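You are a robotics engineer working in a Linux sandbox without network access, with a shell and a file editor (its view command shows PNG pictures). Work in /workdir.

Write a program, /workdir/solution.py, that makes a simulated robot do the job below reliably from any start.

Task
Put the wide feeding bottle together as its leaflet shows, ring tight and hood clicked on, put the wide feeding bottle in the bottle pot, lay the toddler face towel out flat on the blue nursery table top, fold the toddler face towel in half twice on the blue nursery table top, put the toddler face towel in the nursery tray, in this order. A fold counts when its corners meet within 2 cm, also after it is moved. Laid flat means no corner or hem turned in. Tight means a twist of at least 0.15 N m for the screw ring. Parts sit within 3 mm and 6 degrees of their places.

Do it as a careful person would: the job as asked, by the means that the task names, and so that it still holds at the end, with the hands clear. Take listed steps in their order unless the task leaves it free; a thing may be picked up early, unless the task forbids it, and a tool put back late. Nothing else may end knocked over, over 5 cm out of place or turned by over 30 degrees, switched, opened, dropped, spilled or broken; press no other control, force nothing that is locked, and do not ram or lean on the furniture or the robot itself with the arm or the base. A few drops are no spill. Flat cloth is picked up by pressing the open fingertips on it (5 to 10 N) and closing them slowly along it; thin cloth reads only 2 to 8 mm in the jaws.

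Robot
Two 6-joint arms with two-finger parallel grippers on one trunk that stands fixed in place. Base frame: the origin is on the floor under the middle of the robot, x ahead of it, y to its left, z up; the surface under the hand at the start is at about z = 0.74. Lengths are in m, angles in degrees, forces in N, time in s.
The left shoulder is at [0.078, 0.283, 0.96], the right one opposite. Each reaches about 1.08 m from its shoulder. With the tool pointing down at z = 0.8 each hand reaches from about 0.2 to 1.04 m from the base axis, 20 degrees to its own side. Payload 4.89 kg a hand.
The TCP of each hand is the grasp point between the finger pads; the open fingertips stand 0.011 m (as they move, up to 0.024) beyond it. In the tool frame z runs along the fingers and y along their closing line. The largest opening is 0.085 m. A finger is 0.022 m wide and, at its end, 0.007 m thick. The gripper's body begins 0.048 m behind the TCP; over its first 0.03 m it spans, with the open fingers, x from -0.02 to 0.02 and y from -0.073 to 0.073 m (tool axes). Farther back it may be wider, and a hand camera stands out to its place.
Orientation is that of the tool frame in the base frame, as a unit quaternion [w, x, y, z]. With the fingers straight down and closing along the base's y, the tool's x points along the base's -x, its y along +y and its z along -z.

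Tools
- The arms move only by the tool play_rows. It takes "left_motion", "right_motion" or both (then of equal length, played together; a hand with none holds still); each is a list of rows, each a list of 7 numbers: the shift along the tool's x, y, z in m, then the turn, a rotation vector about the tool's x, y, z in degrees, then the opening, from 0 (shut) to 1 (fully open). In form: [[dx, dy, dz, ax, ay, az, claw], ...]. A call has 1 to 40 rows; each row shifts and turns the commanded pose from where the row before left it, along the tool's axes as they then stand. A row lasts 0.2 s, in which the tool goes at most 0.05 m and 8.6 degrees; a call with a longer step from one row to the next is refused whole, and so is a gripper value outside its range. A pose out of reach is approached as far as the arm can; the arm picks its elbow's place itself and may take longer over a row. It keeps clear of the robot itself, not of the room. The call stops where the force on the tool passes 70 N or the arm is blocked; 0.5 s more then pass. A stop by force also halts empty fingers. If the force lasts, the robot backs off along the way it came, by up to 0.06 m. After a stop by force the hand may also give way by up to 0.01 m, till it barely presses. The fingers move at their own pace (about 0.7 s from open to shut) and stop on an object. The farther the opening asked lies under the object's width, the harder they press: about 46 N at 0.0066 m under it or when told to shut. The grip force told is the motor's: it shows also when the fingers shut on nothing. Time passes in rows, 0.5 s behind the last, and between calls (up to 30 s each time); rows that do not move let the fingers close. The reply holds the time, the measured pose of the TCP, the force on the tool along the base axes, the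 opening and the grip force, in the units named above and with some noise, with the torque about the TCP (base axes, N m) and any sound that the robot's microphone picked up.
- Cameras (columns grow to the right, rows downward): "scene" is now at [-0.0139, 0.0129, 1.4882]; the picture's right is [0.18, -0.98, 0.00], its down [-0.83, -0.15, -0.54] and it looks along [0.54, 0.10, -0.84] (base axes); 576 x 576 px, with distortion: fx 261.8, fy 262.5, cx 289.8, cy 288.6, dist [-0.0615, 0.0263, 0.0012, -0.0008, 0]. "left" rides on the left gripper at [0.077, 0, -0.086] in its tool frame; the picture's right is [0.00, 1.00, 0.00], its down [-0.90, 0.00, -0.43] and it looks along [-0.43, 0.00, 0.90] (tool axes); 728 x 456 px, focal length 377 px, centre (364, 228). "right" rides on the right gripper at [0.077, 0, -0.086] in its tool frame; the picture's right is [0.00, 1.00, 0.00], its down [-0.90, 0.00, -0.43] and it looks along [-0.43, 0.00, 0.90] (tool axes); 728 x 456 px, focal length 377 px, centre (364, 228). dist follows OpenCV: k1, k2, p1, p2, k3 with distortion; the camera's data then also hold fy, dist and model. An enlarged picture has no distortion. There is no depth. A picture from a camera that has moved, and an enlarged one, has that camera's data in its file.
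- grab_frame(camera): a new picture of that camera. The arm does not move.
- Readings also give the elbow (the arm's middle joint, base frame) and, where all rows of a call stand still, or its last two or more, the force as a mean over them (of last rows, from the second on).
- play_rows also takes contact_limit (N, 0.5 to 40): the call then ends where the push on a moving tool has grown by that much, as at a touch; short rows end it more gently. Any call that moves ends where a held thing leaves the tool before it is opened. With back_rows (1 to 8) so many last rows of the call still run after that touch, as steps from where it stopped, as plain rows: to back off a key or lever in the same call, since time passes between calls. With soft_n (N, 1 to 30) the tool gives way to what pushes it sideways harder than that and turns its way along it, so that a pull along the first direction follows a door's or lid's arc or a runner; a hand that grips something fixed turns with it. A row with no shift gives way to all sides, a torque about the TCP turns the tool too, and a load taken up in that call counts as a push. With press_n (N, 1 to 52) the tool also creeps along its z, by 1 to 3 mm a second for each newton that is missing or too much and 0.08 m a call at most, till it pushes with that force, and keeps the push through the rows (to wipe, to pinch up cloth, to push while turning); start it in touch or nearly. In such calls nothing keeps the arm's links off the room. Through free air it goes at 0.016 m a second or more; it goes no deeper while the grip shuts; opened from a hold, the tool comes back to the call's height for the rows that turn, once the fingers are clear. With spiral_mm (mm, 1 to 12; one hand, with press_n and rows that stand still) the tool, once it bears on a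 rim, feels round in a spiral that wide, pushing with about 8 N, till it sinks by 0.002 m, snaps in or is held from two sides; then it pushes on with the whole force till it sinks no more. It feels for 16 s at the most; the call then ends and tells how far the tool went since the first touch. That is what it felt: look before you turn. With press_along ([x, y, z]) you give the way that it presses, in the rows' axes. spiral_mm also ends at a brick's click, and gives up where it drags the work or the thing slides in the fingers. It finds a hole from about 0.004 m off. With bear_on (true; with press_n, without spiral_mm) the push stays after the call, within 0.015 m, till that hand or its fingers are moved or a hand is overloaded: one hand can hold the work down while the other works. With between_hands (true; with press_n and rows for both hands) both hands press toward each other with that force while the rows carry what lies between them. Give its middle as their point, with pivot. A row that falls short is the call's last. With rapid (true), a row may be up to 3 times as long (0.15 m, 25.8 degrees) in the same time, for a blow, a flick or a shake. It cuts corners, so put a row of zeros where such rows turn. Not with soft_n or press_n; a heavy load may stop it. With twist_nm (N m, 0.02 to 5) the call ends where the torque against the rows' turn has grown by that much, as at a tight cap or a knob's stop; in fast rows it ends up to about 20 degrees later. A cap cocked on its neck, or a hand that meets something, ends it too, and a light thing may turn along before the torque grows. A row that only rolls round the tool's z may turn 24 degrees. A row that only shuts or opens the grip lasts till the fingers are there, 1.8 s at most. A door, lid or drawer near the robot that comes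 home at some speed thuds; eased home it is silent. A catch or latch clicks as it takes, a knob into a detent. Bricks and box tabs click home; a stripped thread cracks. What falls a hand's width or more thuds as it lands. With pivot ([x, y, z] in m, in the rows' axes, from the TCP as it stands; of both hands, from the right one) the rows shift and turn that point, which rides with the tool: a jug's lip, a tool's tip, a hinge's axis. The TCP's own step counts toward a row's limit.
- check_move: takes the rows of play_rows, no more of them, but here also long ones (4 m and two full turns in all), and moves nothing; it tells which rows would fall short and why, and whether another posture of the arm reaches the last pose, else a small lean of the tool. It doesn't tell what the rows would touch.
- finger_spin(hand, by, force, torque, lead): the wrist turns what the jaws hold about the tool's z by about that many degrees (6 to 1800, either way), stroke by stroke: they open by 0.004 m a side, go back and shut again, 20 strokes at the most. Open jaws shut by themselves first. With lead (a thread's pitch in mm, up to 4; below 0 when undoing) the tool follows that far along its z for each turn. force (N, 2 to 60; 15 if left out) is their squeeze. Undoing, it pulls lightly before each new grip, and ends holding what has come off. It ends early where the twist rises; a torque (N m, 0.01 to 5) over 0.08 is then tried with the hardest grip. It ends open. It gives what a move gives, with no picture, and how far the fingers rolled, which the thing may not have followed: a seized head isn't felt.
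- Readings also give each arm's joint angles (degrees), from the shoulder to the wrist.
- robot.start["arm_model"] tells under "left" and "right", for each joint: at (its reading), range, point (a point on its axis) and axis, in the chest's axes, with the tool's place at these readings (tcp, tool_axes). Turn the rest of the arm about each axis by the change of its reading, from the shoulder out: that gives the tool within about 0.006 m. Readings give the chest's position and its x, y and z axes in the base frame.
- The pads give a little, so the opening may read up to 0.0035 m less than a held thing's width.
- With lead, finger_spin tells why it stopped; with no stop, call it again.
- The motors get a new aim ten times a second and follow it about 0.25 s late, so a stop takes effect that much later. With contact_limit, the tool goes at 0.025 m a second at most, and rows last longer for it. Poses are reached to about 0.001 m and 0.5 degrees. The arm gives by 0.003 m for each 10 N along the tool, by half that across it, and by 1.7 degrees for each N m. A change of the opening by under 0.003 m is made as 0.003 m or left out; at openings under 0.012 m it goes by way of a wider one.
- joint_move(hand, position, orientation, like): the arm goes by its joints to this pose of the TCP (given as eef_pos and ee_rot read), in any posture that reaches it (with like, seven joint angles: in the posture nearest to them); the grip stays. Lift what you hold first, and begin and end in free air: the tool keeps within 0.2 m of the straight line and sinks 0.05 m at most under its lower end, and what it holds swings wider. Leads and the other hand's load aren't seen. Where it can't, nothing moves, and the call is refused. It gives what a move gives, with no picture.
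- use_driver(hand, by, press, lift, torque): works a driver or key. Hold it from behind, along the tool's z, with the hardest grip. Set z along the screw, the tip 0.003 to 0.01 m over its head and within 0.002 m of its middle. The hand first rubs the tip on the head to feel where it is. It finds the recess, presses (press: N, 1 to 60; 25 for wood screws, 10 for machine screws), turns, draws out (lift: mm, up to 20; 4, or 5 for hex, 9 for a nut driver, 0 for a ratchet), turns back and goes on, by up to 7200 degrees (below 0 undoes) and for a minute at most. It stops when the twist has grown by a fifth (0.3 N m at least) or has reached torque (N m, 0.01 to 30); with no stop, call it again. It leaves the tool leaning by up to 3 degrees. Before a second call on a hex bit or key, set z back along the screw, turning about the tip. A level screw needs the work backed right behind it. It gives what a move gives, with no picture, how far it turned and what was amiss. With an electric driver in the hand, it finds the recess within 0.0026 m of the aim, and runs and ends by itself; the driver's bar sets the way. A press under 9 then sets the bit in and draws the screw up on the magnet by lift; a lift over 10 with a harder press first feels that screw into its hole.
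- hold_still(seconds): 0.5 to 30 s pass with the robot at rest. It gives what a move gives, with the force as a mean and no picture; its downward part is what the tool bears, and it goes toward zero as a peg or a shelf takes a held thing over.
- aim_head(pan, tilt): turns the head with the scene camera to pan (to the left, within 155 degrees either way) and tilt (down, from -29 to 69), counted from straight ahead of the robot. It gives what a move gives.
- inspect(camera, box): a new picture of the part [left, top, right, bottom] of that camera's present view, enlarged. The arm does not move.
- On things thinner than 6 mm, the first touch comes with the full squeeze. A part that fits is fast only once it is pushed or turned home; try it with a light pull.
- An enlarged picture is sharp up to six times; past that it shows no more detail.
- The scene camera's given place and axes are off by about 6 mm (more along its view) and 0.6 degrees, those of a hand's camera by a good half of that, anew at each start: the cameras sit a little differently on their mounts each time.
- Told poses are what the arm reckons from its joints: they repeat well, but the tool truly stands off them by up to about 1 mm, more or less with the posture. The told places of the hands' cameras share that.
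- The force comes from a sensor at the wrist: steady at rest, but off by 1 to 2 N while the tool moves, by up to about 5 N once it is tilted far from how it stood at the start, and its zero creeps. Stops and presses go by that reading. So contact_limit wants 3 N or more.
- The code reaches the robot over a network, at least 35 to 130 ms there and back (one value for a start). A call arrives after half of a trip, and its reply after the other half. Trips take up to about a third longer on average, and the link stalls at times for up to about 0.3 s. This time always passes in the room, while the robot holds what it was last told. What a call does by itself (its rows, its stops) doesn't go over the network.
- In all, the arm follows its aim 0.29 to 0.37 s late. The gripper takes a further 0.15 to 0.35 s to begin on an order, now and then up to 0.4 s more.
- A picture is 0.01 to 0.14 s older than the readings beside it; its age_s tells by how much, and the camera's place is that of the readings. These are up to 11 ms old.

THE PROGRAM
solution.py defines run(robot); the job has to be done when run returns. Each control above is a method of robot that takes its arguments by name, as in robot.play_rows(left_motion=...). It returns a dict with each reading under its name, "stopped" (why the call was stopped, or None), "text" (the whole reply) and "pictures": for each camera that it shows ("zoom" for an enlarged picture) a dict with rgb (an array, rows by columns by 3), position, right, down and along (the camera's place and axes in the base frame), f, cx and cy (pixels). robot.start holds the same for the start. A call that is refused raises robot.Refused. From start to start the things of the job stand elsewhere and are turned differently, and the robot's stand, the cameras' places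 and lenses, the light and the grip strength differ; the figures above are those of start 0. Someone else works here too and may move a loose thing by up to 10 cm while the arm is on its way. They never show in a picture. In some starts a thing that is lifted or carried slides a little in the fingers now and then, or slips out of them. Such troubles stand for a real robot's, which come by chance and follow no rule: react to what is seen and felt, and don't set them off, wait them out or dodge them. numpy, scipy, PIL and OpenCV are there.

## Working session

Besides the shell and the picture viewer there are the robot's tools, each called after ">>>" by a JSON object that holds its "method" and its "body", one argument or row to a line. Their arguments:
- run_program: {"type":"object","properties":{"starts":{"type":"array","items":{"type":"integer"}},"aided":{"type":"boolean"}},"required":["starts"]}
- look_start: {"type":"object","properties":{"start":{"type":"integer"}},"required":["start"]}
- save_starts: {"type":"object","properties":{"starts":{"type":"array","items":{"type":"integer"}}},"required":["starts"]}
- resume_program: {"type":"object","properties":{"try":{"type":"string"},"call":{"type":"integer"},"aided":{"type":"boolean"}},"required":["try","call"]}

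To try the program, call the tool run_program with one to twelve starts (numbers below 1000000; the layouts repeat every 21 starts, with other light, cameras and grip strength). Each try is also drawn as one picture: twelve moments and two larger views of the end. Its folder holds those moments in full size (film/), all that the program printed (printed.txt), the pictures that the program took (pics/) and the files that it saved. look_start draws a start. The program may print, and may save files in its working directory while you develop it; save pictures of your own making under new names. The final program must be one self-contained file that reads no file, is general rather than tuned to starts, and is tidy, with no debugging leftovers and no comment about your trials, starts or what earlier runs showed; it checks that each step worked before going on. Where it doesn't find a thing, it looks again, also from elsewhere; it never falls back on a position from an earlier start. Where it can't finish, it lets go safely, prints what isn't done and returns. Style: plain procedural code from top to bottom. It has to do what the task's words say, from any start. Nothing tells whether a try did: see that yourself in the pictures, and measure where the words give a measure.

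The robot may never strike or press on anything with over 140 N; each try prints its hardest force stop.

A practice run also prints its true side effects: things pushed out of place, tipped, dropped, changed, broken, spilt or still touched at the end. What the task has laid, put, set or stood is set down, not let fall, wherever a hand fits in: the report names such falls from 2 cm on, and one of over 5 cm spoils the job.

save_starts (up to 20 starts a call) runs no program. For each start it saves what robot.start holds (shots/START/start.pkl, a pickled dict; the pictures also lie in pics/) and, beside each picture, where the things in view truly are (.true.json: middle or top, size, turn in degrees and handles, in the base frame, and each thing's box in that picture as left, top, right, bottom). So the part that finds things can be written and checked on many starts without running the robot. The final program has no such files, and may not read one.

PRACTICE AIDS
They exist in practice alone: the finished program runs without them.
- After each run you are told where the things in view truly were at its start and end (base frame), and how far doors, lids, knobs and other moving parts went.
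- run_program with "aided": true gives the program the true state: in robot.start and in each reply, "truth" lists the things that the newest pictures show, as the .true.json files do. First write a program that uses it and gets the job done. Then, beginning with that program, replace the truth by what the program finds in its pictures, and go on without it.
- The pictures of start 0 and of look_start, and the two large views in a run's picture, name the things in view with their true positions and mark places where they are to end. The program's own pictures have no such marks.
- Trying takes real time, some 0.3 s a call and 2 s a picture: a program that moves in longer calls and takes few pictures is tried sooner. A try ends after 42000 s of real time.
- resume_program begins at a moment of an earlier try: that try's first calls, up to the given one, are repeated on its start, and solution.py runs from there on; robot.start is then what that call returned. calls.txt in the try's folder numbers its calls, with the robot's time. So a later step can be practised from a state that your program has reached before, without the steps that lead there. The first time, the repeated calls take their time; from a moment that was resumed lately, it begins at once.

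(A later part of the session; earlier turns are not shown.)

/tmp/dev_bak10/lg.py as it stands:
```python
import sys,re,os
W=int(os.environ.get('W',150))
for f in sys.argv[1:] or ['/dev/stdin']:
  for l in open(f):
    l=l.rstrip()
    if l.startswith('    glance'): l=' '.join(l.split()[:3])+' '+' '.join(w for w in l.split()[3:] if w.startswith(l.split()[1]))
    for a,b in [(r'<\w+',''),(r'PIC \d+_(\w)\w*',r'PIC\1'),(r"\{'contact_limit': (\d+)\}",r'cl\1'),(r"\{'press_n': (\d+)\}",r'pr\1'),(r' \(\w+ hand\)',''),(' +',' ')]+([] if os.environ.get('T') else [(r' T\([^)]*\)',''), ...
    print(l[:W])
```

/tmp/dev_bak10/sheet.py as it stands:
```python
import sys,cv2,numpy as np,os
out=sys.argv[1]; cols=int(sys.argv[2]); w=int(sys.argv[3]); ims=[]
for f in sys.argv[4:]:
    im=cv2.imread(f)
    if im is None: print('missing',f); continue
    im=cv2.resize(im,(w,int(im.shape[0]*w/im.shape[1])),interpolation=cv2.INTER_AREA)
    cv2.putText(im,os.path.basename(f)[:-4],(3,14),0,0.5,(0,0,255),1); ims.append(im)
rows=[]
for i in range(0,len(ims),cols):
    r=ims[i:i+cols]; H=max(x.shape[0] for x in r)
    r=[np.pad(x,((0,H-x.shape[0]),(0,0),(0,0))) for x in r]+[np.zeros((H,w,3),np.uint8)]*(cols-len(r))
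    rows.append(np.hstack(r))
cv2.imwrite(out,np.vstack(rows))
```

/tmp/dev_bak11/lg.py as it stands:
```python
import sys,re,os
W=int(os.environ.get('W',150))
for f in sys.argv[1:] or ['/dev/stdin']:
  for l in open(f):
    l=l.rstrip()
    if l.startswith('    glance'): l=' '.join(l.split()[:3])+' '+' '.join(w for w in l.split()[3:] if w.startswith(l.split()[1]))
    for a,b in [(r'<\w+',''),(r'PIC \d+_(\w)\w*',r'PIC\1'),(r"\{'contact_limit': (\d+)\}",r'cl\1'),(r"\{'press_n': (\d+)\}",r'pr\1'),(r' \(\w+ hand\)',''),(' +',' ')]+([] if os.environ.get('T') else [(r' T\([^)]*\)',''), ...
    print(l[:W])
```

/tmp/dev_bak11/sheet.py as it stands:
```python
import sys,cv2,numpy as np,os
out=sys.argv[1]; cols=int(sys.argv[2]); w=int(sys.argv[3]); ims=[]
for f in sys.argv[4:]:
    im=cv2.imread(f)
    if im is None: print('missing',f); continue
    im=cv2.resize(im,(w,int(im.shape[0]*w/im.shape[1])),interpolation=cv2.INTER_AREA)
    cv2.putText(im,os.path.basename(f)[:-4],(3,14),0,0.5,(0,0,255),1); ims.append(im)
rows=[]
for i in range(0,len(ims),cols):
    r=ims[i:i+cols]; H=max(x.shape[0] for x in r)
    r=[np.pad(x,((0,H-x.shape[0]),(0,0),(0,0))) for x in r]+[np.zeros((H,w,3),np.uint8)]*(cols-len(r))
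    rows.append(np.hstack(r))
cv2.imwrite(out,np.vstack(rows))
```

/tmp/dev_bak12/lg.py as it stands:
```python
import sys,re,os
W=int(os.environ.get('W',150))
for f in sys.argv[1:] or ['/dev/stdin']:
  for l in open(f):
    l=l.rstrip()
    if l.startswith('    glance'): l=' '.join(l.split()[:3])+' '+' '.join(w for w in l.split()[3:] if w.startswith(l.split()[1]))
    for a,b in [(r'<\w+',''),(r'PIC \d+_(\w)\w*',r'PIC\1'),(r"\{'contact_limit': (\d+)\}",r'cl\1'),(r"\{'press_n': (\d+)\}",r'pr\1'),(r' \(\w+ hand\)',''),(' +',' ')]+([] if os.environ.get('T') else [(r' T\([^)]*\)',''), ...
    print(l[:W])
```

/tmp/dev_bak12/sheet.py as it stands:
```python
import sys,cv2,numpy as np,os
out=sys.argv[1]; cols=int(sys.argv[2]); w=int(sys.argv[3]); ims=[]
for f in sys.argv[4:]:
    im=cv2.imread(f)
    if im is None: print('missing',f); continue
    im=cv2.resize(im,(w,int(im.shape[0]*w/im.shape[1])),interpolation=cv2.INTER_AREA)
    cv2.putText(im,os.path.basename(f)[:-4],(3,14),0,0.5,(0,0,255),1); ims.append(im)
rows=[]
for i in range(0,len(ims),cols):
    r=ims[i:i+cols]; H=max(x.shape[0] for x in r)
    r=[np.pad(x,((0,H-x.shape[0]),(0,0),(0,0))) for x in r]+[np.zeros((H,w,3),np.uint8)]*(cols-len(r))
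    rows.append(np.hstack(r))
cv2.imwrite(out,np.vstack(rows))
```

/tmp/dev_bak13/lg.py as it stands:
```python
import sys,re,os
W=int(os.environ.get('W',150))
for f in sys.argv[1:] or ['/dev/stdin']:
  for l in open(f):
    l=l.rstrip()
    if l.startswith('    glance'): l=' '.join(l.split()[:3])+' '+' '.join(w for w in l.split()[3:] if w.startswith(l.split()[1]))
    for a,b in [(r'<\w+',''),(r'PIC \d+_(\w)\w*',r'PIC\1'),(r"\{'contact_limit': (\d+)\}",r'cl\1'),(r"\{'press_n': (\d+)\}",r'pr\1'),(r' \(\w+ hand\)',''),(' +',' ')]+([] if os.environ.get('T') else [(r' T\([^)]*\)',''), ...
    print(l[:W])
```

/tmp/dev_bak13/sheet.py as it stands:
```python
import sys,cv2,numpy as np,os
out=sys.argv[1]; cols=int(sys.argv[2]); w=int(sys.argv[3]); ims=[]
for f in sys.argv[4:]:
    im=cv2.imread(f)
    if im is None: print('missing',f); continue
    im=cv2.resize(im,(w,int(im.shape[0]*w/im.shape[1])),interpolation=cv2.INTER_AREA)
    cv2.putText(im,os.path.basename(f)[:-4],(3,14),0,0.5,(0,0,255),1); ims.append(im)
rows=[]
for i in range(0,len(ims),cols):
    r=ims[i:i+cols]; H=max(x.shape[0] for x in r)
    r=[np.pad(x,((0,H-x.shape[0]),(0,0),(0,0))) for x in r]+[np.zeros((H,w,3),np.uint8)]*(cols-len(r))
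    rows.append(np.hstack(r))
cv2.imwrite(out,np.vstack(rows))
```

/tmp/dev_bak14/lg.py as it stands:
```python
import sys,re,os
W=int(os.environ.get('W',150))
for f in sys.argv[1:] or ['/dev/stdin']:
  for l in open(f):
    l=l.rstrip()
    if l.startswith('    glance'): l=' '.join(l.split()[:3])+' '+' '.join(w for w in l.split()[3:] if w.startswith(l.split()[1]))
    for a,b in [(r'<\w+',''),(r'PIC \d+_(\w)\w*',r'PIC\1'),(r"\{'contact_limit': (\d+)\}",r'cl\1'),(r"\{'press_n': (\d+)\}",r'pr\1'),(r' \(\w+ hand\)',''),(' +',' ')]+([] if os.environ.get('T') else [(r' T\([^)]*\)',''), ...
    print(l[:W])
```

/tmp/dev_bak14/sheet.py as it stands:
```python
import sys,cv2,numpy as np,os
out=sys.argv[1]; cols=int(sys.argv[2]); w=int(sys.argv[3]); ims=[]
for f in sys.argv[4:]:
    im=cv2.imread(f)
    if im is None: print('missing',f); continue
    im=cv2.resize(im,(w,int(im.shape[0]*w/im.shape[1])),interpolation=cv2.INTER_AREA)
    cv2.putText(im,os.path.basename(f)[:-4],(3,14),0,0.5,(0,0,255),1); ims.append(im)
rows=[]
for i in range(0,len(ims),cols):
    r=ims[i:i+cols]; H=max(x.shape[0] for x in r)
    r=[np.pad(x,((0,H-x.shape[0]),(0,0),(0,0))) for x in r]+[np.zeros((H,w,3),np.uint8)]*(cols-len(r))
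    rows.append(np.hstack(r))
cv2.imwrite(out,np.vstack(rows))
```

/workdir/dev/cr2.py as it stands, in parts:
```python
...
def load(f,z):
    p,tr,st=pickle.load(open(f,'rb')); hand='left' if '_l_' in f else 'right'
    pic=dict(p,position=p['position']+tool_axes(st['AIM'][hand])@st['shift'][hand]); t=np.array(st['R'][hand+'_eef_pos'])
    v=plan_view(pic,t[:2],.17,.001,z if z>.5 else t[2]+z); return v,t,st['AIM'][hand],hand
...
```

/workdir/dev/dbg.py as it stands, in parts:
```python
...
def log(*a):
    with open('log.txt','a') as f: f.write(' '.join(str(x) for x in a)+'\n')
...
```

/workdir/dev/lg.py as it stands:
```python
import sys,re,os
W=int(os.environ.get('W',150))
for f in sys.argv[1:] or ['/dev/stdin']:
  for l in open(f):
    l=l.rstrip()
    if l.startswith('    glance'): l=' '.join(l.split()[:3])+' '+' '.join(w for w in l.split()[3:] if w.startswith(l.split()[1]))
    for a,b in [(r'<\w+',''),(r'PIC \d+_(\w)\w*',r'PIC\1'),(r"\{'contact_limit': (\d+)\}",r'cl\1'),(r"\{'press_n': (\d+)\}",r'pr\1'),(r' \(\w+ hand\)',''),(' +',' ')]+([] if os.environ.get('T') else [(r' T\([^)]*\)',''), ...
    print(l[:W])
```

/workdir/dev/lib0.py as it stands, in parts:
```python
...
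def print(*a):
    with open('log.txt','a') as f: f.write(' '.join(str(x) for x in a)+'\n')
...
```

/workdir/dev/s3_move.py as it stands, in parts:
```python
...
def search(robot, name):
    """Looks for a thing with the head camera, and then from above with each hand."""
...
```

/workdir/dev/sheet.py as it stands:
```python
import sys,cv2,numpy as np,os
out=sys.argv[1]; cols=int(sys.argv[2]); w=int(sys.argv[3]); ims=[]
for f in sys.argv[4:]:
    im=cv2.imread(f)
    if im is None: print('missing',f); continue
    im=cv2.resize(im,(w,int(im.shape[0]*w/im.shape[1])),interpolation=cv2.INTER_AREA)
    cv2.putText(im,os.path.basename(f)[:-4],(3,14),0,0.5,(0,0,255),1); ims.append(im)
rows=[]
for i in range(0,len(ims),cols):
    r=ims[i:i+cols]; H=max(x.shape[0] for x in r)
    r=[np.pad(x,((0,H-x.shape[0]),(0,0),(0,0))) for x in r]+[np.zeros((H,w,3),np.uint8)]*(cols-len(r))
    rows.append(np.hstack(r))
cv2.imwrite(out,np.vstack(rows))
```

```bash
cd /workdir; sed -n '1,/GIVEUP/p' runs/038_start66/log.txt > /tmp/a.txt; W=190 python3 dev/lg.py /tmp/a.txt | head -75; echo; sed -n '1,/GIVEUP/p' runs/038_start76/log.txt > /tmp/b.txt; wc -l /tmp/a.txt /tmp/b.txt
```

```text
#1 2s park:381 L(449.3,519.5,1059.4) o85.2 F0.9 R(448.9,-519.9,1059.6) o85.2 F0.2
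#2 PICs bottle(548,-40,792,0) sleeve(379,13,756,0) vent(401,107,750,0) teat(636,-35,760,0) ring(634,53,751,0) hood(358,-114,766,0) towel (611,353,776) (620,283,748) (602,301,761) (463,423,74
#3 PICs
 survey leaflet(708,-42) tray(556,-244) basket(546,346) bottle(543,-41) sleeve(375,12) vent(397,106) teat(624,-36) ring(628,52) hood(355,-117) pot(345,-271)
#4 6s travel:390 R(541.8,-40.6,944.6) o74.4 F0.5
#5 PICr
glance bottle True bottle(548,-41)
#6 8s close_on:615 R(547.4,-41.3,869.8) o74.0 F0.5
#7 9s close_on:616 R(547.8,-41,850.2) o74.0 F0.6 cl6
#8 PICr
 find_near bottle 0.80 d(0,1)
#9 11s close_on:628 R(547.7,-41,850.2) o35.6 F0.9
#10 13s carry:578 R(541.2,69.7,930.1) o0.0 F0 row 8: the held thing left the tool heard: thud
#11 15s lose:562 R(541.4,69.5,929.8) o60.8 F0.2
#12 17s park:381 R(449.2,-519.5,1059.9) o60.8 F0.5
#13 PICs bottle(613,-77,766,92)
#14 PICs
 survey leaflet(714,-42) tray(562,-244) basket(552,346) sleeve(381,11) vent(402,105) teat(634,-37) ring(633,51) hood(362,-119) pot(351,-271)
#15 21s travel:390 L(592.6,0.5,989.9) o85.2 F-0.2
#16 PICl
glance bottle False 
#17 23s travel:390 L(372.9,0.3,990.1) o85.2 F-0.5
#18 PICl
glance bottle False 
#19 25s travel:390 L(543.1,250.3,990.2) o85.2 F-0.4
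#20 PICl
glance bottle False 
#21 27s travel:390 L(372.9,250.6,990) o85.2 F0.3
#22 PICl
glance bottle False 
#23 29s park:381 L(449.2,519.9,1059.3) o85.2 F0.3
#24 30s travel:390 R(373.2,-280.4,990.4) o85.2 F0.2
#25 PICr
glance bottle False 
#26 32s travel:390 R(593.4,-280.5,990) o85.2 F-0.1
#27 PICr
glance bottle False 
GIVEUP the bottle is not to be seen

   38 /tmp/a.txt
  139 /tmp/b.txt
  177 total
```

```bash
cd /workdir; W=170 python3 dev/lg.py /tmp/b.txt | sed -n '40,125p'
```

```text
#32 55s mount_sleeve:755 R(407.5,297.9,874.3) o27.2 F0 cl3
#33 59s mount_sleeve:759 R(407.4,297.9,848.7) o57.7 F0.6 cl4
#34 62s mount_sleeve:760 R(407.1,297.9,811.1) o57.7 F0.2 cl4
#35 64s release:567 R(407.8,298,925.7) o74.8 F-0.4
#36 PICr sleeve(407,298,767,0)
 find_near sleeve 0.47 d(-0.5,-1)
#37 PICr
 find_near sleeve 0.48 d(-0.5,-1)
#38 66s travel:390 R(407.8,297.5,945.9) o74.8 F0.1
#39 PICr
glance bottle True bottle(407,298)
#40 68s close_on:615 R(407.4,297.6,870.9) o74.8 F0.1
#41 70s close_on:616 R(407.2,297.4,851) o74.8 F0.2 cl6
#42 PICr
 find_near bottle 0.81 d(-1,-0.5)
#43 71s line_up:367 R(407.4,297.6,850) o74.8 F0.4
#44 72s close_on:623 R(407.3,297.5,850) o35.6 F0.6
#45 76s close_on:625 R(407.2,297.7,850.2) o35.6 F0.2
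#46 78s release:567 R(407.2,297.9,926.2) o74.5 F-0.1
#47 80s travel:390 R(570.6,199.8,925.7) o56.3 F0.2
#48 PICr
glance vent True vent(570,200)
#49 82s close_on:615 R(570,199.1,826.2) o56.3 F0.9
#50 85s close_on:616 R(570.2,199.8,773.3) o56.3 F1 cl6
#51 PICr
 find_near vent 0.95 d(-0.5,-0.5)
#52 86s line_up:367 R(570.2,199.8,772.3) o56.3 F0.7
#53 88s close_on:623 R(570.2,199.9,772.4) o36.1 F3.1
#54 91s close_on:625 R(570.1,199.7,772) o35.6 F0.6
#55 94s carry:578 R(471.2,258.7,914.1) o0.0 F0 row 10: the held thing left the tool heard: thud
#56 95s lose:562 R(470.7,259.1,914.4) o59.9 F-0.1
#57 96s park:379 R(471.2,258.4,924.4) o59.9 F-1.4
#58 99s park:381 R(450.5,-519.4,1061.1) o59.9 F-0.2
#59 PICs vent(516,253,750,180)
#60 PICs
 survey leaflet(711,194) tray(595,-190) basket(483,522) teat(512,80) ring(615,82) hood(282,63) pot(297,-126) bottle(407,296) vent(512,252)
#61 103s travel:390 R(512.1,252.3,925.4) o56.0 F-0.4
#62 PICr
glance vent True vent(512,252)
#63 106s close_on:615 R(512.5,252.8,825.5) o56.0 F0.1
#64 109s close_on:616 R(512.3,252.5,772.9) o56.0 F0.5 cl6
#65 PICr
 find_near vent 0.70 d(0,-1)
#66 110s line_up:367 R(512.3,252.7,772.1) o56.0 F0.4
#67 111s close_on:623 R(512.3,252.7,772.1) o33.3 F0.4
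#68 115s close_on:625 R(512.5,252.8,772.3) o28.8 F3.4
#69 118s release:567 R(512.8,252.1,925) o56.3 F-0.1
#70 120s travel:390 R(512.7,252.2,925.2) o56.3 F-0.1
#71 PICr
glance vent True vent(511,252)
#72 121s close_on:615 R(511.4,252.6,825.9) o56.3 F0.7
#73 124s close_on:616 R(511,252.4,772.6) o56.3 F-0.2 cl6
#74 PICr
 find_near vent 0.72 d(1,-1.5)
#75 126s close_on:623 R(511,252.4,772.7) o33.6 F-0.5
#76 130s close_on:625 R(511,252.5,772.8) o28.8 F0.4
#77 132s release:567 R(511.2,252.7,925.9) o56.3 F-1
#78 134s travel:390 R(511.3,252.9,925.8) o56.3 F0.2
#79 PICr vent(512,251,750,180)
glance vent True vent(509,251)
#80 136s close_on:615 R(509.2,251.2,825.6) o56.3 F0
#81 138s close_on:616 R(508.8,251,772.7) o56.3 F0.7 cl6
#82 PICr
 find_near vent 0.71 d(-0.5,-1)
#83 140s close_on:623 R(508.8,251,772.8) o33.3 F0.4
#84 144s close_on:625 R(508.8,251,772.9) o28.8 F0.3
#85 147s release:567 R(509.1,251.1,926.3) o56.3 F-0.1
#86 149s travel:390 R(509.1,251.1,926.5) o56.3 F-0.7
#87 PICr
glance vent True vent(506,249)
#88 151s close_on:615 R(506.6,249.7,826.4) o56.3 F0.8
#89 154s close_on:616 R(506.7,249.7,773.5) o56.3 F0.4 cl6
#90 PICr
 find_near vent 0.73 d(0,-0.5)
#91 155s line_up:367 R(506.7,250,772) o56.3 F0.3
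#92 156s close_on:623 R(506.7,250,772) o33.3 F0.5
#93 160s close_on:625 R(506.7,250,772.1) o28.8 F0.6
#94 162s release:567 R(506.5,249.4,926.4) o56.3 F-0.3
#95 164s travel:390 R(506.3,249.5,926.2) o56.3 F-0.3
#96 PICr vent(508,249,750,180)
glance vent True vent(504,248)
#97 166s close_on:615 R(503.5,247.9,826.7) o56.3 F0.1
#98 169s close_on:616 R(504.2,248.3,773.2) o56.3 F0.3 cl6
#99 PICr
 find_near vent 0.72 d(0,-1)
#100 170s line_up:367 R(504,248.5,772.4) o56.3 F0.3
```

```bash
cd /workdir; grep -l "held thing left" runs/*/log.txt | while read f; do grep -H "held thing left" $f | sed -E 's/\/log.txt//; s/runs\///' | cut -c1-190; done; echo; ls -d runs/0{09,13,20,24,25,26,27,28,38}_* | wc -l; ls -la --time-style=full-iso runs/038_start70/*.pkl | awk '{print $7,$9}' | sed -n '1p;20p;40p;60p;80p;100p'
```

```text
007_start12:[44.4 w131] grip right p=[0.4905, 0.1764, 0.7705] yaw=-0.0 F=[0.7, 0.1, 0.0] T=[-0.03, 0.08, -0.01] op=0.0373 gf=13.7 [3.77, 0.43, 6.79] STOP ['stopped in row 1 (right hand): the
007_start16:[6.9 w24]  right p=[0.5675, -0.2648, 0.919] yaw=-0.2 F=[-0.2, -0.1, 0.5] T=[0.04, -0.02, 0.01] op=0.0 gf=33.4  STOP ['stopped in row 3 (right hand): the held thing left the tool;
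007_start16:[10.7 w38] grip right p=[0.6299, 0.0195, 0.7669] yaw=-0.3 F=[0.4, 0.5, 0.3] T=[-0.03, 0.04, 0.0] op=0.0305 gf=13.9 [-0.31, -0.15, 0.77] STOP ['stopped in row 1 (right hand): the 
007_start2:[92.2 w484]  left p=[0.4673, 0.038, 0.8614] yaw=-13.3 F=[0.8, 0.8, -0.6] T=[-0.1, 0.12, -0.01] op=0.0 gf=27.8  STOP ['stopped in row 3 (left hand): the held thing left the tool; t
007_start2:[112.7 w605]  left p=[0.4658, 0.0356, 0.8613] yaw=-12.2 F=[0.1, 0.8, -0.4] T=[-0.1, 0.02, -0.02] op=0.0 gf=29.7  STOP ['stopped in row 3 (left hand): the held thing left the tool;
007_start3:[49.6 w157] grip right p=[0.6361, -0.0342, 0.7668] yaw=-152.3 F=[-0.1, 0.1, 0.0] T=[0.01, 0.0, 0.0] op=0.0224 gf=2.5 [0.24, -0.35, 0.28] STOP ['stopped in row 1 (right hand): the 
007_start6:[48.2 w155]  right p=[0.5125, -0.0623, 0.8015] yaw=-0.1 F=[-0.2, -0.3, -0.5] T=[0.04, -0.03, -0.01] op=0.0224 gf=4.8  STOP ['stopped in row 1 (right hand): the held thing left the
007_start6:[51.8 w166]  right p=[0.5362, -0.0301, 0.8198] yaw=-0.1 F=[-0.2, -0.5, -0.5] T=[0.07, -0.03, -0.01] op=0.0212 gf=0.2  STOP ['stopped in row 16 (right hand): the held thing left th
008_start18:[73.4 w223]  left p=[0.6453, 0.2244, 1.1328] yaw=-45.0 F=[0.3, -0.1, -0.7] T=[0.01, 0.05, -0.02] op=0.0 gf=29.2 [-0.8, -0.94, 0.1] STOP ['stopped in row 13 (left hand): the held 
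008_start19:[95.4 w507] pinched w=0.07 left p=[0.6273, 0.2181, 0.7795] yaw=-58.4 F=[0.6, -1.2, 5.0] T=[-0.02, 0.28, -0.01] op=0.026 gf=0.9 [-1.1, -2.16, 8.39] STOP ['stopped in row 7 (left h
008_start19:[95.4 w511] pinched w=0.07 right p=[0.6392, 0.062, 0.7708] yaw=66.7 F=[-0.6, 0.6, 2.9] T=[0.11, 0.1, 0.01] op=0.026 gf=1.3 [-1.3, 0.9, 4.87] STOP ['stopped in row 7 (left hand): 
008_start6:[92.5 w252]  right p=[0.5143, -0.0599, 0.775] yaw=-40.3 F=[-0.4, 0.0, -0.9] T=[0.01, -0.06, -0.02] op=0.0316 gf=0.1 [-0.66, -0.28, -0.77] STOP ['stopped in row 5 (right hand): the
008_start6:[215.2 w747]  right p=[0.6641, 0.0318, 0.8238] yaw=-0.2 F=[-0.6, -0.5, 0.1] T=[0.07, -0.09, 0.0] op=0.0324 gf=0.0  STOP ['stopped in row 14 (right hand): the held thing left the t
009_start13:#41 72s park:337<survey<search R(424.5,105.1,864.7) o61.2 F(0.1,-0.2,-0.2)  row 3 (right hand): the held thing left the tool
009_start9:#57 94s close_on:550<fetch<centre_bottle R(705.3,-351.5,854.4) o41.6 F(0.6,0.5,2)  row 1 (right hand): the held thing left the tool
013_start0:#190 389s pinch:1003<grip_corners<spread_towel L(387.2,258,781.3) o5.2 F(0.3,-0.1,0.1) R(526.6,84.8,777.9) o0.0 F(0.9,0.8,0.2)  row 3 (right hand): the held thing left the tool
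013_start0:#215 452s pinch:1003<grip_corners<spread_towel L(616.2,335.4,780) o6.8 F(-0.1,-0.2,0.5) R(675.7,55.9,778.8) o0.0 F(0.8,0.3,0.1)  row 3 (right hand): the held thing left the tool
013_start13:#275 551s pinch:1003<grip_corners<spread_towel L(345.1,299.3,781) o0.0 F(0.6,-0.6,-0.4) R(344.5,9.2,779.7) o0.0 F(-0.9,0.1,-0.6)  row 3 (right hand): the held thing left the tool
013_start3:#207 395s pinch:1003<pull_from_heap<spread_towel L(519.5,37.4,779.8) o0.0 F(0,0.7,0.6)  row 3 (left hand): the held thing left the tool
013_start9:#174 355s lift_and_lay:1048<spread_towel<do_towel L(577.6,276.2,1099.8) o3.2 F(-0.4,0.2,-0.5) R(594.1,21.2,1099.9) o0.0 F(0.6,0.6,-0.8)  row 15 (right hand): the held thing left t
020_start16:#28 47s close_on:601<fetch<bring_over_bottle R(628.4,15.5,764.2) o29.1 F(0.8,-0.4,0)  row 7 (right hand): the held thing left the tool
020_start3:#89 149s carry:554<bring_over_bottle<start_ring R(527.2,154.3,924.6) o10.0 F(0.4,0.3,-0.4)  row 11 (right hand): the held thing left the tool heard: thud
025_start13:#17 52s carry:570<set_down<clear_parts L(523.3,240.6,934.2) o0.0 F(0.1,0.5,0.2)  row 7 (left hand): the held thing left the tool
038_start66:#10 13s carry:578<set_down<stand_bottle_clear R(541.2,69.7,930.1) o0.0 F(0.1,0,0)  row 8 (right hand): the held thing left the tool heard: thud
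038_start66:#274 451s pinch:1188<pinch<pinch_corners L(648.7,187.3,767.7) o5.2 F(-0.5,-1.5,2.7) T(17,14,-7) R(643.9,-81.8,779.8) o32.8 F(0.5,-0.5,0.1) T(6,8,-1) {'press_n': 7} row 10 (right 
038_start70:#89 155s close_on:623<fetch<bring_over_bottle R(722.3,24.2,774.4) o22.7 F(0.2,-0.1,0.2)  row 1 (right hand): the held thing left the tool
038_start76:#55 94s carry:578<bring_over_bottle<mount_on_neck R(471.2,258.7,914.1) o0.0 F(0.2,-0.3,0)  row 10 (right hand): the held thing left the tool heard: thud
038_start81:#79 140s close_on:623<fetch<bring_over_bottle R(615.7,-82,774.6) o22.8 F(0.3,-0.1,0.4)  row 1 (right hand): the held thing left the tool

53
02:16:39.590871995 runs/038_start70/002_s_begin_experiment.pkl
02:24:24.909393907 runs/038_start70/072_r_seen_on_bottle_mount_on_neck.pkl
02:41:02.875981387 runs/038_start70/158_s_look_at_towel_spread_towel.pkl
03:01:08.771922721 runs/038_start70/223_s_draw_taut_lay_flat.pkl
03:29:14.188402364 runs/038_start70/286_s_look_at_towel_spread_towel.pkl
03:35:59.620191881 runs/038_start70/322_s_look_at_towel_folded_box.pkl
```

```bash
cd /workdir; ls runs/038_start66 | head -30; ls runs/038_start76 | sed -n '1,40p'; python3 - <<'E'
import pickle,glob
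p,t,s=pickle.load(open(glob.glob('runs/038_start66/013_*.pkl')[0],'rb'))
for x in t: print({k:v for k,v in x.items() if k in('name','centre','size','tilt','turn','axes','box','yaw')} if 'centre' in x else x['name'])
print([x for x in t if x['name']=='wide feeding bottle'])
E
```

```text
002_s_begin_experiment.jpg
002_s_begin_experiment.pkl
003_s_survey_begin.jpg
003_s_survey_begin.pkl
005_r_glance_close_on.jpg
005_r_glance_close_on.pkl
008_r_close_on_stand_bottle_clear.jpg
008_r_close_on_stand_bottle_clear.pkl
013_s_search_close_on.jpg
013_s_search_close_on.pkl
014_s_survey_search.jpg
014_s_survey_search.pkl
016_l_glance_search.jpg
016_l_glance_search.pkl
018_l_glance_search.jpg
018_l_glance_search.pkl
020_l_glance_search.jpg
020_l_glance_search.pkl
022_l_glance_search.jpg
022_l_glance_search.pkl
025_r_glance_search.jpg
025_r_glance_search.pkl
027_r_glance_search.jpg
027_r_glance_search.pkl
029_s_look_at_towel_spread_towel.jpg
029_s_look_at_towel_spread_towel.pkl
030_s_survey_look_at_towel.jpg
030_s_survey_look_at_towel.pkl
031_s_look_at_towel_spread_towel.jpg
031_s_look_at_towel_spread_towel.pkl
002_s_begin_experiment.jpg
002_s_begin_experiment.pkl
003_s_survey_begin.jpg
003_s_survey_begin.pkl
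005_l_glance_close_on.jpg
005_l_glance_close_on.pkl
008_l_close_on_stand_bottle_clear.jpg
008_l_close_on_stand_bottle_clear.pkl
016_r_glance_close_on.jpg
016_r_glance_close_on.pkl
019_r_close_on_fetch.jpg
019_r_close_on_fetch.pkl
024_r_glance_close_on.jpg
024_r_glance_close_on.pkl
027_r_close_on_fetch.jpg
027_r_close_on_fetch.pkl
031_r_bring_over_bottle_mount_sleeve.jpg
031_r_bring_over_bottle_mount_sleeve.pkl
036_r_seen_on_bottle_mount_sleeve.jpg
036_r_seen_on_bottle_mount_sleeve.pkl
037_r_seen_on_bottle_mount_sleeve.jpg
037_r_seen_on_bottle_mount_sleeve.pkl
039_r_glance_close_on.jpg
039_r_glance_close_on.pkl
042_r_close_on_fetch.jpg
042_r_close_on_fetch.pkl
048_r_glance_close_on.jpg
048_r_glance_close_on.pkl
051_r_close_on_fetch.jpg
051_r_close_on_fetch.pkl
059_s_search_close_on.jpg
059_s_search_close_on.pkl
060_s_survey_search.jpg
060_s_survey_search.pkl
062_r_glance_close_on.jpg
062_r_glance_close_on.pkl
065_r_close_on_fetch.jpg
065_r_close_on_fetch.pkl
071_r_glance_close_on.jpg
071_r_glance_close_on.pkl
{'name': 'wide feeding bottle', 'centre': [0.613, -0.077, 0.766], 'size': [0.056, 0.056, 0.105], 'yaw': 48.0, 'tilt': 92}
{'name': 'grip sleeve', 'centre': [0.379, 0.013, 0.756], 'size': [0.059, 0.059, 0.032], 'yaw': -171.0, 'tilt': 0}
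{'name': 'air vent', 'centre': [0.401, 0.107, 0.75], 'size': [0.036, 0.036, 0.021], 'yaw': 40.0, 'tilt': 0}
{'name': 'amber teat', 'centre': [0.636, -0.035, 0.76], 'size': [0.036, 0.036, 0.04], 'yaw': -139.0, 'tilt': 0}
{'name': 'screw ring', 'centre': [0.634, 0.053, 0.751], 'size': [0.051, 0.051, 0.022], 'yaw': -6.0, 'tilt': 0}
{'name': 'teat hood', 'centre': [0.358, -0.114, 0.766], 'size': [0.051, 0.051, 0.052], 'yaw': -170.0, 'tilt': 0}
bottle pot
{'name': 'toddler face towel', 'centre': [0.528, 0.325, 0.766]}
blue nursery table top
nursery tray
{'name': 'small towel basket', 'centre': [0.551, 0.349, 0.762], 'size': [0.22, 0.25, 0.045], 'yaw': -91.0, 'tilt': 0}
{'name': 'bottle pot', 'centre': [0.35, -0.272, 0.77], 'size': [0.08, 0.08, 0.06], 'yaw': -108.0, 'tilt': 0}
{'name': 'nursery tray', 'centre': [0.56, -0.245, 0.757], 'size': [0.21, 0.22, 0.035], 'yaw': -87.0, 'tilt': 0}
[{'name': 'wide feeding bottle', 'centre': [0.613, -0.077, 0.766], 'size': [0.056, 0.056, 0.105], 'yaw': 48.0, 'tilt': 92, 'foot_top_z': [0.726, 0.807]}]
```

```bash
cd /workdir
cat > dev/ap.py <<'E'
"""apex pinch: sliver widths (truth) against outcome"""
import glob,re,pickle,numpy as np,sys
for f in sorted(glob.glob('runs/0[23][6-8]_*/log.txt')):
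    L=open(f).read().split('\n')
    for i,l in enumerate(L):
        if 'draw_out' in l and 'take_long_hem' in l and ' L(' in l:
            hl,hr=[np.array(eval(x)) for x in re.findall(r'[LR](\([^)]*\))',l)[:2]]
            tw=[]; res=[]; jaw=''
            for m in L[i+1:i+60]:
                q=re.search(r'towel ((\([^)]*\) ){4})',m)
                if q: tw.append((m,np.array([eval(x) for x in re.findall(r'\([^)]*\)',q.group(1))],float)))
                if 'pinch_corners =>' in m and 'False' in m: res.append('nopinch')
                if 'draw_taut:' in m and not jaw: jaw=' '.join(re.findall(r' o([\d.]+)',m))
                if 'hangs_open' in m: res.append(m.split()[-1])
                if 'take_diagonal:' in m or ('draw_out' in m and 'lay_flat' in m): break
            if not tw: continue
            c=tw[0][1]; il=np.linalg.norm(c-hl,axis=1).argmin(); ir=np.linalg.norm(c-hr,axis=1).argmin()
            free=[k for k in range(4) if k not in(il,ir)]
            if len(free)!=2: continue
            a,b=sorted(free,key=lambda k:-c[k,1])   # a left apex, b right apex
            def sl(p,q,h): d=(h-q)[:2]; d/=np.linalg.norm(d); v=(p-q)[:2]; return v[0]*d[1]-v[1]*d[0]
            sa,sb=-sl(c[a],c[b],c[il]),sl(c[b],c[a],c[ir])
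            p=[t for m,t in tw if 'pinch' in m and 'PIC' in m and '_s_' in m]
            hang=[t for m,t in tw if 'draw_taut' in m]
            who='?' if not hang else ('L' if hang[0][a,2]>hang[0][b,2] else 'R')
            print(f[5:17],l.split()[0],f'slivers L {sa:4.0f} R {sb:4.0f} took {who} -> {sa if who=="L" else sb:4.0f} jaws {jaw:9s}',res, 'other z',None if not hang else int(hang[0][b if who=='L' else a,2]), 'far z',None if not hang else int(hang[0][il if who=='L' else ir,2]))
E
python3 dev/ap.py
```

```text
026_start0/l #88 slivers L   97 R   16 took L ->   97 jaws 4.0 2.4   [] other z 1025 far z 912
026_start11/ #143 slivers L   49 R    5 took ? ->    5 jaws           [] other z None far z None
026_start14/ #100 slivers L   14 R    9 took L ->   14 jaws 8.0 2.7   [] other z 948 far z 929
026_start14/ #146 slivers L  133 R  -39 took ? ->  -39 jaws 6.1 2.7   [] other z None far z None
026_start20/ #75 slivers L   23 R   21 took L ->   23 jaws 5.1 2.6   [] other z 946 far z 931
026_start7/l #87 slivers L  -31 R  125 took R ->  125 jaws 2.8 4.6   [] other z 985 far z 924
026_start9/l #64 slivers L  -21 R  116 took R ->  116 jaws 3.2 4.4   [] other z 994 far z 925
027_start1/l #66 slivers L   14 R   56 took L ->   14 jaws 6.4 2.9   [] other z 945 far z 928
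027_start1/l #189 slivers L   90 R   22 took R ->   22 jaws 4.1 6.4   [] other z 1036 far z 994
027_start10/ #75 slivers L  -20 R   88 took R ->   88 jaws 3.2 4.3   [] other z 995 far z 925
027_start16/ #62 slivers L   38 R   -4 took L ->   38 jaws 3.9 2.5   [] other z 937 far z 928
027_start2/l #64 slivers L   41 R    5 took L ->   41 jaws 5.3 4.4   [] other z 954 far z 927
027_start2/l #95 slivers L   41 R   22 took ? ->   22 jaws           ['nopinch', 'nopinch'] other z None far z None
027_start2/l #120 slivers L   41 R   26 took ? ->   26 jaws           ['nopinch', 'nopinch'] other z None far z None
027_start2/l #145 slivers L   51 R   15 took L ->   51 jaws 5.3 4.4   [] other z 963 far z 925
027_start2/l #175 slivers L   17 R   92 took ? ->   92 jaws           ['nopinch', 'nopinch'] other z None far z None
027_start2/l #200 slivers L   33 R   50 took ? ->   50 jaws           ['nopinch'] other z None far z None
027_start5/l #78 slivers L   38 R    5 took L ->   38 jaws 4.5 2.8   [] other z 920 far z 927
027_start5/l #200 slivers L   56 R   36 took R ->   36 jaws 2.5 4.5   [] other z 947 far z 926
028_start12/ #248 slivers L   14 R   25 took L ->   14 jaws 4.0 2.3   [] other z 936 far z 931
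028_start14/ #191 slivers L   31 R   71 took L ->   31 jaws 5.7 3.4   [] other z 965 far z 927
028_start14/ #456 slivers L   45 R   64 took L ->   45 jaws 4.6 3.0   [] other z 960 far z 931
028_start15/ #180 slivers L   24 R  -10 took L ->   24 jaws 3.3 5.3   [] other z 1142 far z 1145
028_start15/ #224 slivers L   97 R  -19 took L ->   97 jaws 6.3 2.6   [] other z 959 far z 925
028_start15/ #353 slivers L   86 R    9 took R ->    9 jaws 2.3 7.3   [] other z 1075 far z 979
028_start15/ #406 slivers L   41 R   40 took R ->   40 jaws 5.0 4.3   [] other z 987 far z 916
028_start15/ #449 slivers L  118 R  -12 took L ->  118 jaws 5.0 2.6   [] other z 1055 far z 928
028_start17/ #183 slivers L   71 R   -3 took L ->   71 jaws 5.5 5.1   [] other z 977 far z 926
028_start19/ #216 slivers L   76 R   16 took R ->   16 jaws 3.7 8.7   [] other z 961 far z 1059
028_start19/ #270 slivers L   -4 R   94 took L ->   -4 jaws 7.1 2.8   [] other z 1067 far z 977
028_start19/ #324 slivers L   59 R    3 took L ->   59 jaws 5.3 2.8   [] other z 944 far z 927
028_start19/ #478 slivers L   90 R    8 took ? ->    8 jaws           [] other z None far z None
028_start8/l #206 slivers L   79 R   53 took R ->   53 jaws 3.1 5.1   [] other z 966 far z 926
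038_start66/ #68 slivers L    4 R   23 took L ->    4 jaws 6.4 3.2   ['False', 'False'] other z 1129 far z 934
038_start66/ #124 slivers L   -8 R  101 took L ->   -8 jaws 7.2 2.9   ['False', 'False', 'False'] other z 1060 far z 978
038_start66/ #181 slivers L   -1 R   99 took L ->   -1 jaws 6.8 2.3   ['False', 'False', 'False'] other z 1067 far z 971
038_start66/ #238 slivers L   33 R   46 took R ->   46 jaws 4.8 6.0   ['True'] other z 941 far z 923
038_start66/ #320 slivers L   55 R   45 took R ->   45 jaws 5.2 4.4   ['nopinch', 'True'] other z 949 far z 941
038_start67/ #208 slivers L  -17 R   84 took R ->   84 jaws 3.2 5.2   ['True'] other z 987 far z 929
038_start67/ #502 slivers L   68 R    7 took R ->    7 jaws 2.4 4.3   ['False', 'False', 'False'] other z 1068 far z 955
038_start67/ #560 slivers L   76 R    8 took R ->    8 jaws 2.4 6.4   ['False', 'False', 'False'] other z 1089 far z 949
038_start67/ #618 slivers L   80 R    7 took R ->    7 jaws 2.4 9.2   ['True'] other z 964 far z 912
038_start69/ #171 slivers L   22 R   45 took L ->   22 jaws 4.8 2.4   ['True'] other z 940 far z 928
038_start69/ #346 slivers L   75 R   44 took L ->   75 jaws 3.6 2.4   ['True'] other z 989 far z 913
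038_start69/ #530 slivers L   72 R   31 took R ->   31 jaws 4.4 4.0   ['True'] other z 975 far z 926
038_start70/ #208 slivers L   16 R   77 took L ->   16 jaws 5.3 2.5   ['False', 'False', 'False'] other z 1088 far z 952
038_start70/ #265 slivers L   15 R   53 took L ->   15 jaws 4.5 2.5   ['True'] other z 938 far z 948
038_start72/ #209 slivers L   52 R   12 took R ->   12 jaws 3.7 3.1   ['False', 'True'] other z 1109 far z 922
038_start72/ #463 slivers L   81 R   23 took L ->   81 jaws 5.1 2.7   ['True'] other z 992 far z 929
038_start74/ #185 slivers L  -38 R  109 took R ->  109 jaws 2.9 4.3   ['True'] other z 980 far z 924
038_start74/ #357 slivers L   37 R   10 took R ->   10 jaws 2.3 7.2   ['False', 'False'] other z 1121 far z 936
038_start74/ #414 slivers L   44 R   19 took R ->   19 jaws 2.3 4.3   ['True'] other z 953 far z 924
038_start74/ #642 slivers L   35 R   17 took R ->   17 jaws 2.9 3.6   ['False'] other z 1113 far z 917
038_start76/ #176 slivers L   95 R   11 took ? ->   11 jaws           ['nopinch', 'nopinch'] other z None far z None
038_start76/ #214 slivers L   42 R   44 took ? ->   44 jaws           ['nopinch', 'nopinch'] other z None far z None
038_start76/ #252 slivers L   83 R   13 took ? ->   13 jaws           ['nopinch', 'nopinch'] other z None far z None
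038_start76/ #290 slivers L   82 R   12 took R ->   12 jaws 2.5 7.3   ['False', 'False', 'False'] other z 1074 far z 984
038_start76/ #347 slivers L   88 R   20 took R ->   20 jaws 2.5 7.6   ['False', 'False', 'False'] other z 1065 far z 991
038_start76/ #404 slivers L  112 R    7 took R ->    7 jaws 2.8 8.1   ['False', 'False', 'False'] other z 1039 far z 1011
038_start76/ #461 slivers L   10 R   28 took ? ->   28 jaws           ['nopinch', 'nopinch'] other z None far z None
038_start81/ #198 slivers L    3 R   79 took L ->    3 jaws 6.4 2.8   ['False', 'False', 'False'] other z 1062 far z 955
038_start81/ #255 slivers L   80 R   -1 took R ->   -1 jaws 2.8 5.6   ['False', 'False', 'False'] other z 1080 far z 951
038_start81/ #312 slivers L   36 R    7 took L ->   36 jaws 5.6 2.0   ['True'] other z 900 far z 931
038_start81/ #421 slivers L  118 R  -43 took L ->  118 jaws 5.2 2.8   ['True'] other z 958 far z 928
038_start81/ #557 slivers L   34 R   54 took R ->   54 jaws 3.6 4.4   ['True'] other z 993 far z 910
```

```bash
cd /workdir; for f in runs/038_*/log.txt runs/028_*/log.txt; do grep -E "pinch:[0-9]+<(pinch<)?fold_lengthwise" $f | awk -v f=${f:5:11} '{l=$0; if (prev ~ /press_n/ && l !~ /press_n/) print f, l; prev=l}' | sed -E 's/pinch:[^ ]* //; s/ F\([^)]*\)//g' ; done | cut -c1-120; sed -n '/^#253 /,/^#261 /p' runs/038_start67/log.txt | cut -c1-250; cat dev/tr.py | head -30; python3 dev/tr.py runs/028_* runs/038_* 2>&1 | tail -30
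```

```text
038_start67 #260 472s L(672.9,179.1,778.8) o6.0 R(668.5,-121.2,778.4) o4.8  
038_start67 #296 525s L(670.3,179.2,778.1) o4.3 R(667,-124,780.4) o4.1  
038_start69 #202 376s L(611.8,233.7,775.6) o5.6 R(607.2,-52.7,780) o4.0  
038_start69 #238 431s L(607,244.6,779) o4.4 R(584.1,-56.2,778.9) o3.2  
038_start69 #398 668s L(604.6,241.8,779.7) o4.8 R(579.1,-58.2,778.4) o4.8  
038_start69 #560 916s L(637.8,241.5,780.1) o4.0 R(586.5,-52.3,779) o4.0  
038_start70 #294 536s L(755.7,112,778.1) o4.0 R(738.2,-188.9,776.7) o4.0  
038_start72 #246 459s L(639.4,308,778.4) o4.4 R(632.6,10.4,779.3) o4.8  
038_start72 #514 878s L(632.9,298.6,779) o4.4 R(632.2,7.3,779.7) o4.4  
038_start74 #234 419s L(610.1,125.2,779.2) o5.2 R(580.9,-174.7,778.3) o5.6  
038_start74 #268 468s L(606.6,123.8,778.9) o4.0 R(590.8,-178,778.8) o4.0  
038_start74 #444 731s L(624.8,121.1,778.2) o4.0 R(585.9,-172.8,778.6) o2.9  
038_start81 #342 610s L(696,190.5,778.4) o4.4 R(701.7,-106.1,779.3) o4.8  
038_start81 #472 806s L(690.2,196.1,778.1) o4.4 R(694.6,-104.6,780.8) o4.4  
038_start81 #608 1006s L(684.8,193.3,778.5) o5.2 R(710.9,-107.4,778.8) o4.8  
028_start14 #238 431s L(699,245.6,778.5) o4.9 R(692.6,-55.1,779.1) o4.2  
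028_start14 #503 834s L(691.1,243.9,778.9) o5.3 R(688.7,-57.9,779.6) o6.1  
028_start15 #252 498s L(662.5,246.4,779.1) o4.3 R(694.8,-41.5,779.4) o4.3  
028_start17 #211 421s L(612.8,97.8,778.4) o4.0 R(652.8,-182.3,779.2) o4.4  
028_start19 #352 691s L(710.1,317.5,779.6) o4.3 R(683.4,26,779.6) o4.3  
#253 462s hover:1172<fold_lengthwise<do_towel L(702.4,177.8,820.3) o65.2 F(-0.4,-0.1,0.8) R(702.7,-124.2,821) o65.2 F(1.1,0,0.9)  
#254 PIC 254_l_corner_below_fold_lengthwise
    corner_below d(-1.8,1.3) 89
#255 PIC 255_r_corner_below_fold_lengthwise
    corner_below d(-5.4,7.4) 93
    outermost (715,196.7) way(-100,0.9)
    outermost (711.3,-139.2) way(-100,0.9)
#256 464s pinch:1179<pinch<fold_lengthwise L(702.2,178.8,773.9) o65.2 F(-0.6,-0.3,0.1) R(698.6,-121.2,773.7) o65.2 F(0.6,0.6,1.2)  
#257 466s pinch:1183<pinch<fold_lengthwise L(702.5,178.8,760.5) o65.7 F(-0.6,-0.6,5.3) T(14,19,1) R(698,-121.3,761.8) o65.2 F(0.7,0.7,1.9) T(-10,14,0) {'press_n': 7} 
#258 468s pinch:1183<pinch<fold_lengthwise L(702.6,178.8,760.3) o65.7 F(-1.3,-0.3,6.9) T(12,21,1) R(698.2,-121.2,760.6) o65.7 F(0,0.2,6.6) T(-9,26,5) {'press_n': 7} 
#259 470s pinch:1188<pinch<fold_lengthwise L(673.8,179.3,767.5) o6.0 F(2.1,0.5,6.5) T(5,4,0) R(669.7,-120.3,767.1) o4.8 F(2.4,-1.1,9) T(2,34,3) {'press_n': 7} 
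#260 472s pinch:1189<pinch<fold_lengthwise L(672.9,179.1,778.8) o6.0 F(-0.2,-1.1,0.3) R(668.5,-121.2,778.4) o4.8 F(0.5,1,0.4)  
#261 PIC 261_s_pinch_fold_lengthwise towel (463,-139,743) (670,-136,775) (674,191,755) (463,199,744) open 0.85
"""corner offsets (along way; toward near side) from the bottom corner, on the table and in the tray"""
import sys,pickle,glob,re,numpy as np,cv2
src=''.join(open('/workdir/dev/'+f).read() for f in('s1_head.py','s2_vision.py','s3_move.py','s5a_cloth.py','s5b_towel.py','s5c_fold.py')); exec(src)
def own(f):
    p,tr,st=pickle.load(open(f,'rb')); c=[np.array(q['own_corners']) for q in tr or [] if 'own_corners' in q]
    return (c[0] if c else None),st
for d in sys.argv[1:]:
    fs=sorted(glob.glob(d+'/*.pkl'))
    for i,f in enumerate(fs):
        if not re.search('pinch_(grip_folded|put_in_tray)',f): continue
        later=[g for g in fs[i+1:i+5] if 'look_at_towel' in g]
        if not later or not any('lay_folded' in g for g in fs[i+1:i+3]): continue
        c0,s0=own(f); c1,_=own(later[0]); _,s1=own(fs[i+1]); order=np.argsort(c0[:,2])
        out=[]
        for c,s in((c0,s0),(c1,s1)):
            way=heading(s['AIM']['right'][3]+90); way*=-np.sign(way[1]); ax=np.array([way,-across(way)])
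            out.append(((c[order,:2]-c[order[0],:2])@ax.T*1000))
        fm=lambda a:' '.join('(%3.0f,%3.0f)'%tuple(v) for v in a[1:])
        print(d[5:].ljust(12),'table',fm(out[0]),'%2.0f'%spread_of(out[0]),'tray',fm(out[1]),'%2.0f'%spread_of(out[1]),'change',fm(out[1]-out[0]),'jaws %.1f'%(1000*s0['R']['right_opening']),'lean %.0f'%s1['AIM']['right'][5],'turn %.0f'%(s1['AIM']['right'][3]-s0['AIM']['right'][3]), (c1[order,2]*1000).round().astype(int))
028_start14  table ( 10, -6) (  9,  5) ( -1,  2) 14 tray (  4, -3) (  5, -1) (-11,  8) 19 change ( -6,  4) ( -4, -5) (-11,  6) jaws 13.7 lean -28 turn 6 [747 752 760 765]
028_start15  table ( 12, -8) ( 14, -2) (  7, -3) 15 tray (-19,  3) (-15, -1) (-22, -2) 22 change (-31, 10) (-29,  1) (-29,  1) jaws 13.2 lean -28 turn -6 [748 754 759 766]
028_start17  table ( 10, -1) ( 20, -6) (  5, -2) 21 tray ( -2,  2) (  8,-10) ( -8,  1) 20 change (-12,  3) (-11, -5) (-12,  3) jaws 15.2 lean -28 turn -15 [747 755 759 767]
038_start67  table ( 11, -9) ( 17, -4) (  2, -1) 17 tray ( -2,  1) (  1,  1) (-19, 11) 22 change (-13, 10) (-16,  5) (-21, 12) jaws 12.7 lean -28 turn -0 [747 753 763 765]
038_start70  table (  8,  8) ( 11,  4) ( -4,  2) 14 tray ( -1,  9) ( -1, -2) (-14,  3) 14 change ( -9,  1) (-12, -6) (-10,  0) jaws 13.2 lean -28 turn 3 [749 754 761 769]
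038_start72  table ( 10, -7) ( 10,  3) ( -3, -1) 15 tray (  9,-13) (  0,  0) (-16,  4) 30 change ( -1, -5) (-10, -3) (-13,  4) jaws 13.9 lean -28 turn 24 [747 753 757 775]
038_start74  table (  6, -5) (  7, -2) (-10,  1) 17 tray (  7, -7) ( -2, -0) (-17,  9) 29 change (  1, -1) ( -9,  2) ( -7,  8) jaws 14.0 lean -28 turn 15 [747 754 758 767]
```

```bash
cd /workdir; python3 dev/sheet.py /tmp/a.png 4 400 runs/038_start67/261_s*.jpg runs/038_start69/203_s*.jpg runs/038_start74/235_s*.jpg runs/038_start74/269_s*.jpg runs/038_start74/281_s*.jpg runs/038_start74/283_l*.jpg runs/038_start74/284_r*.jpg runs/038_start69/413_l*.jpg
```

```text
(no output)
```

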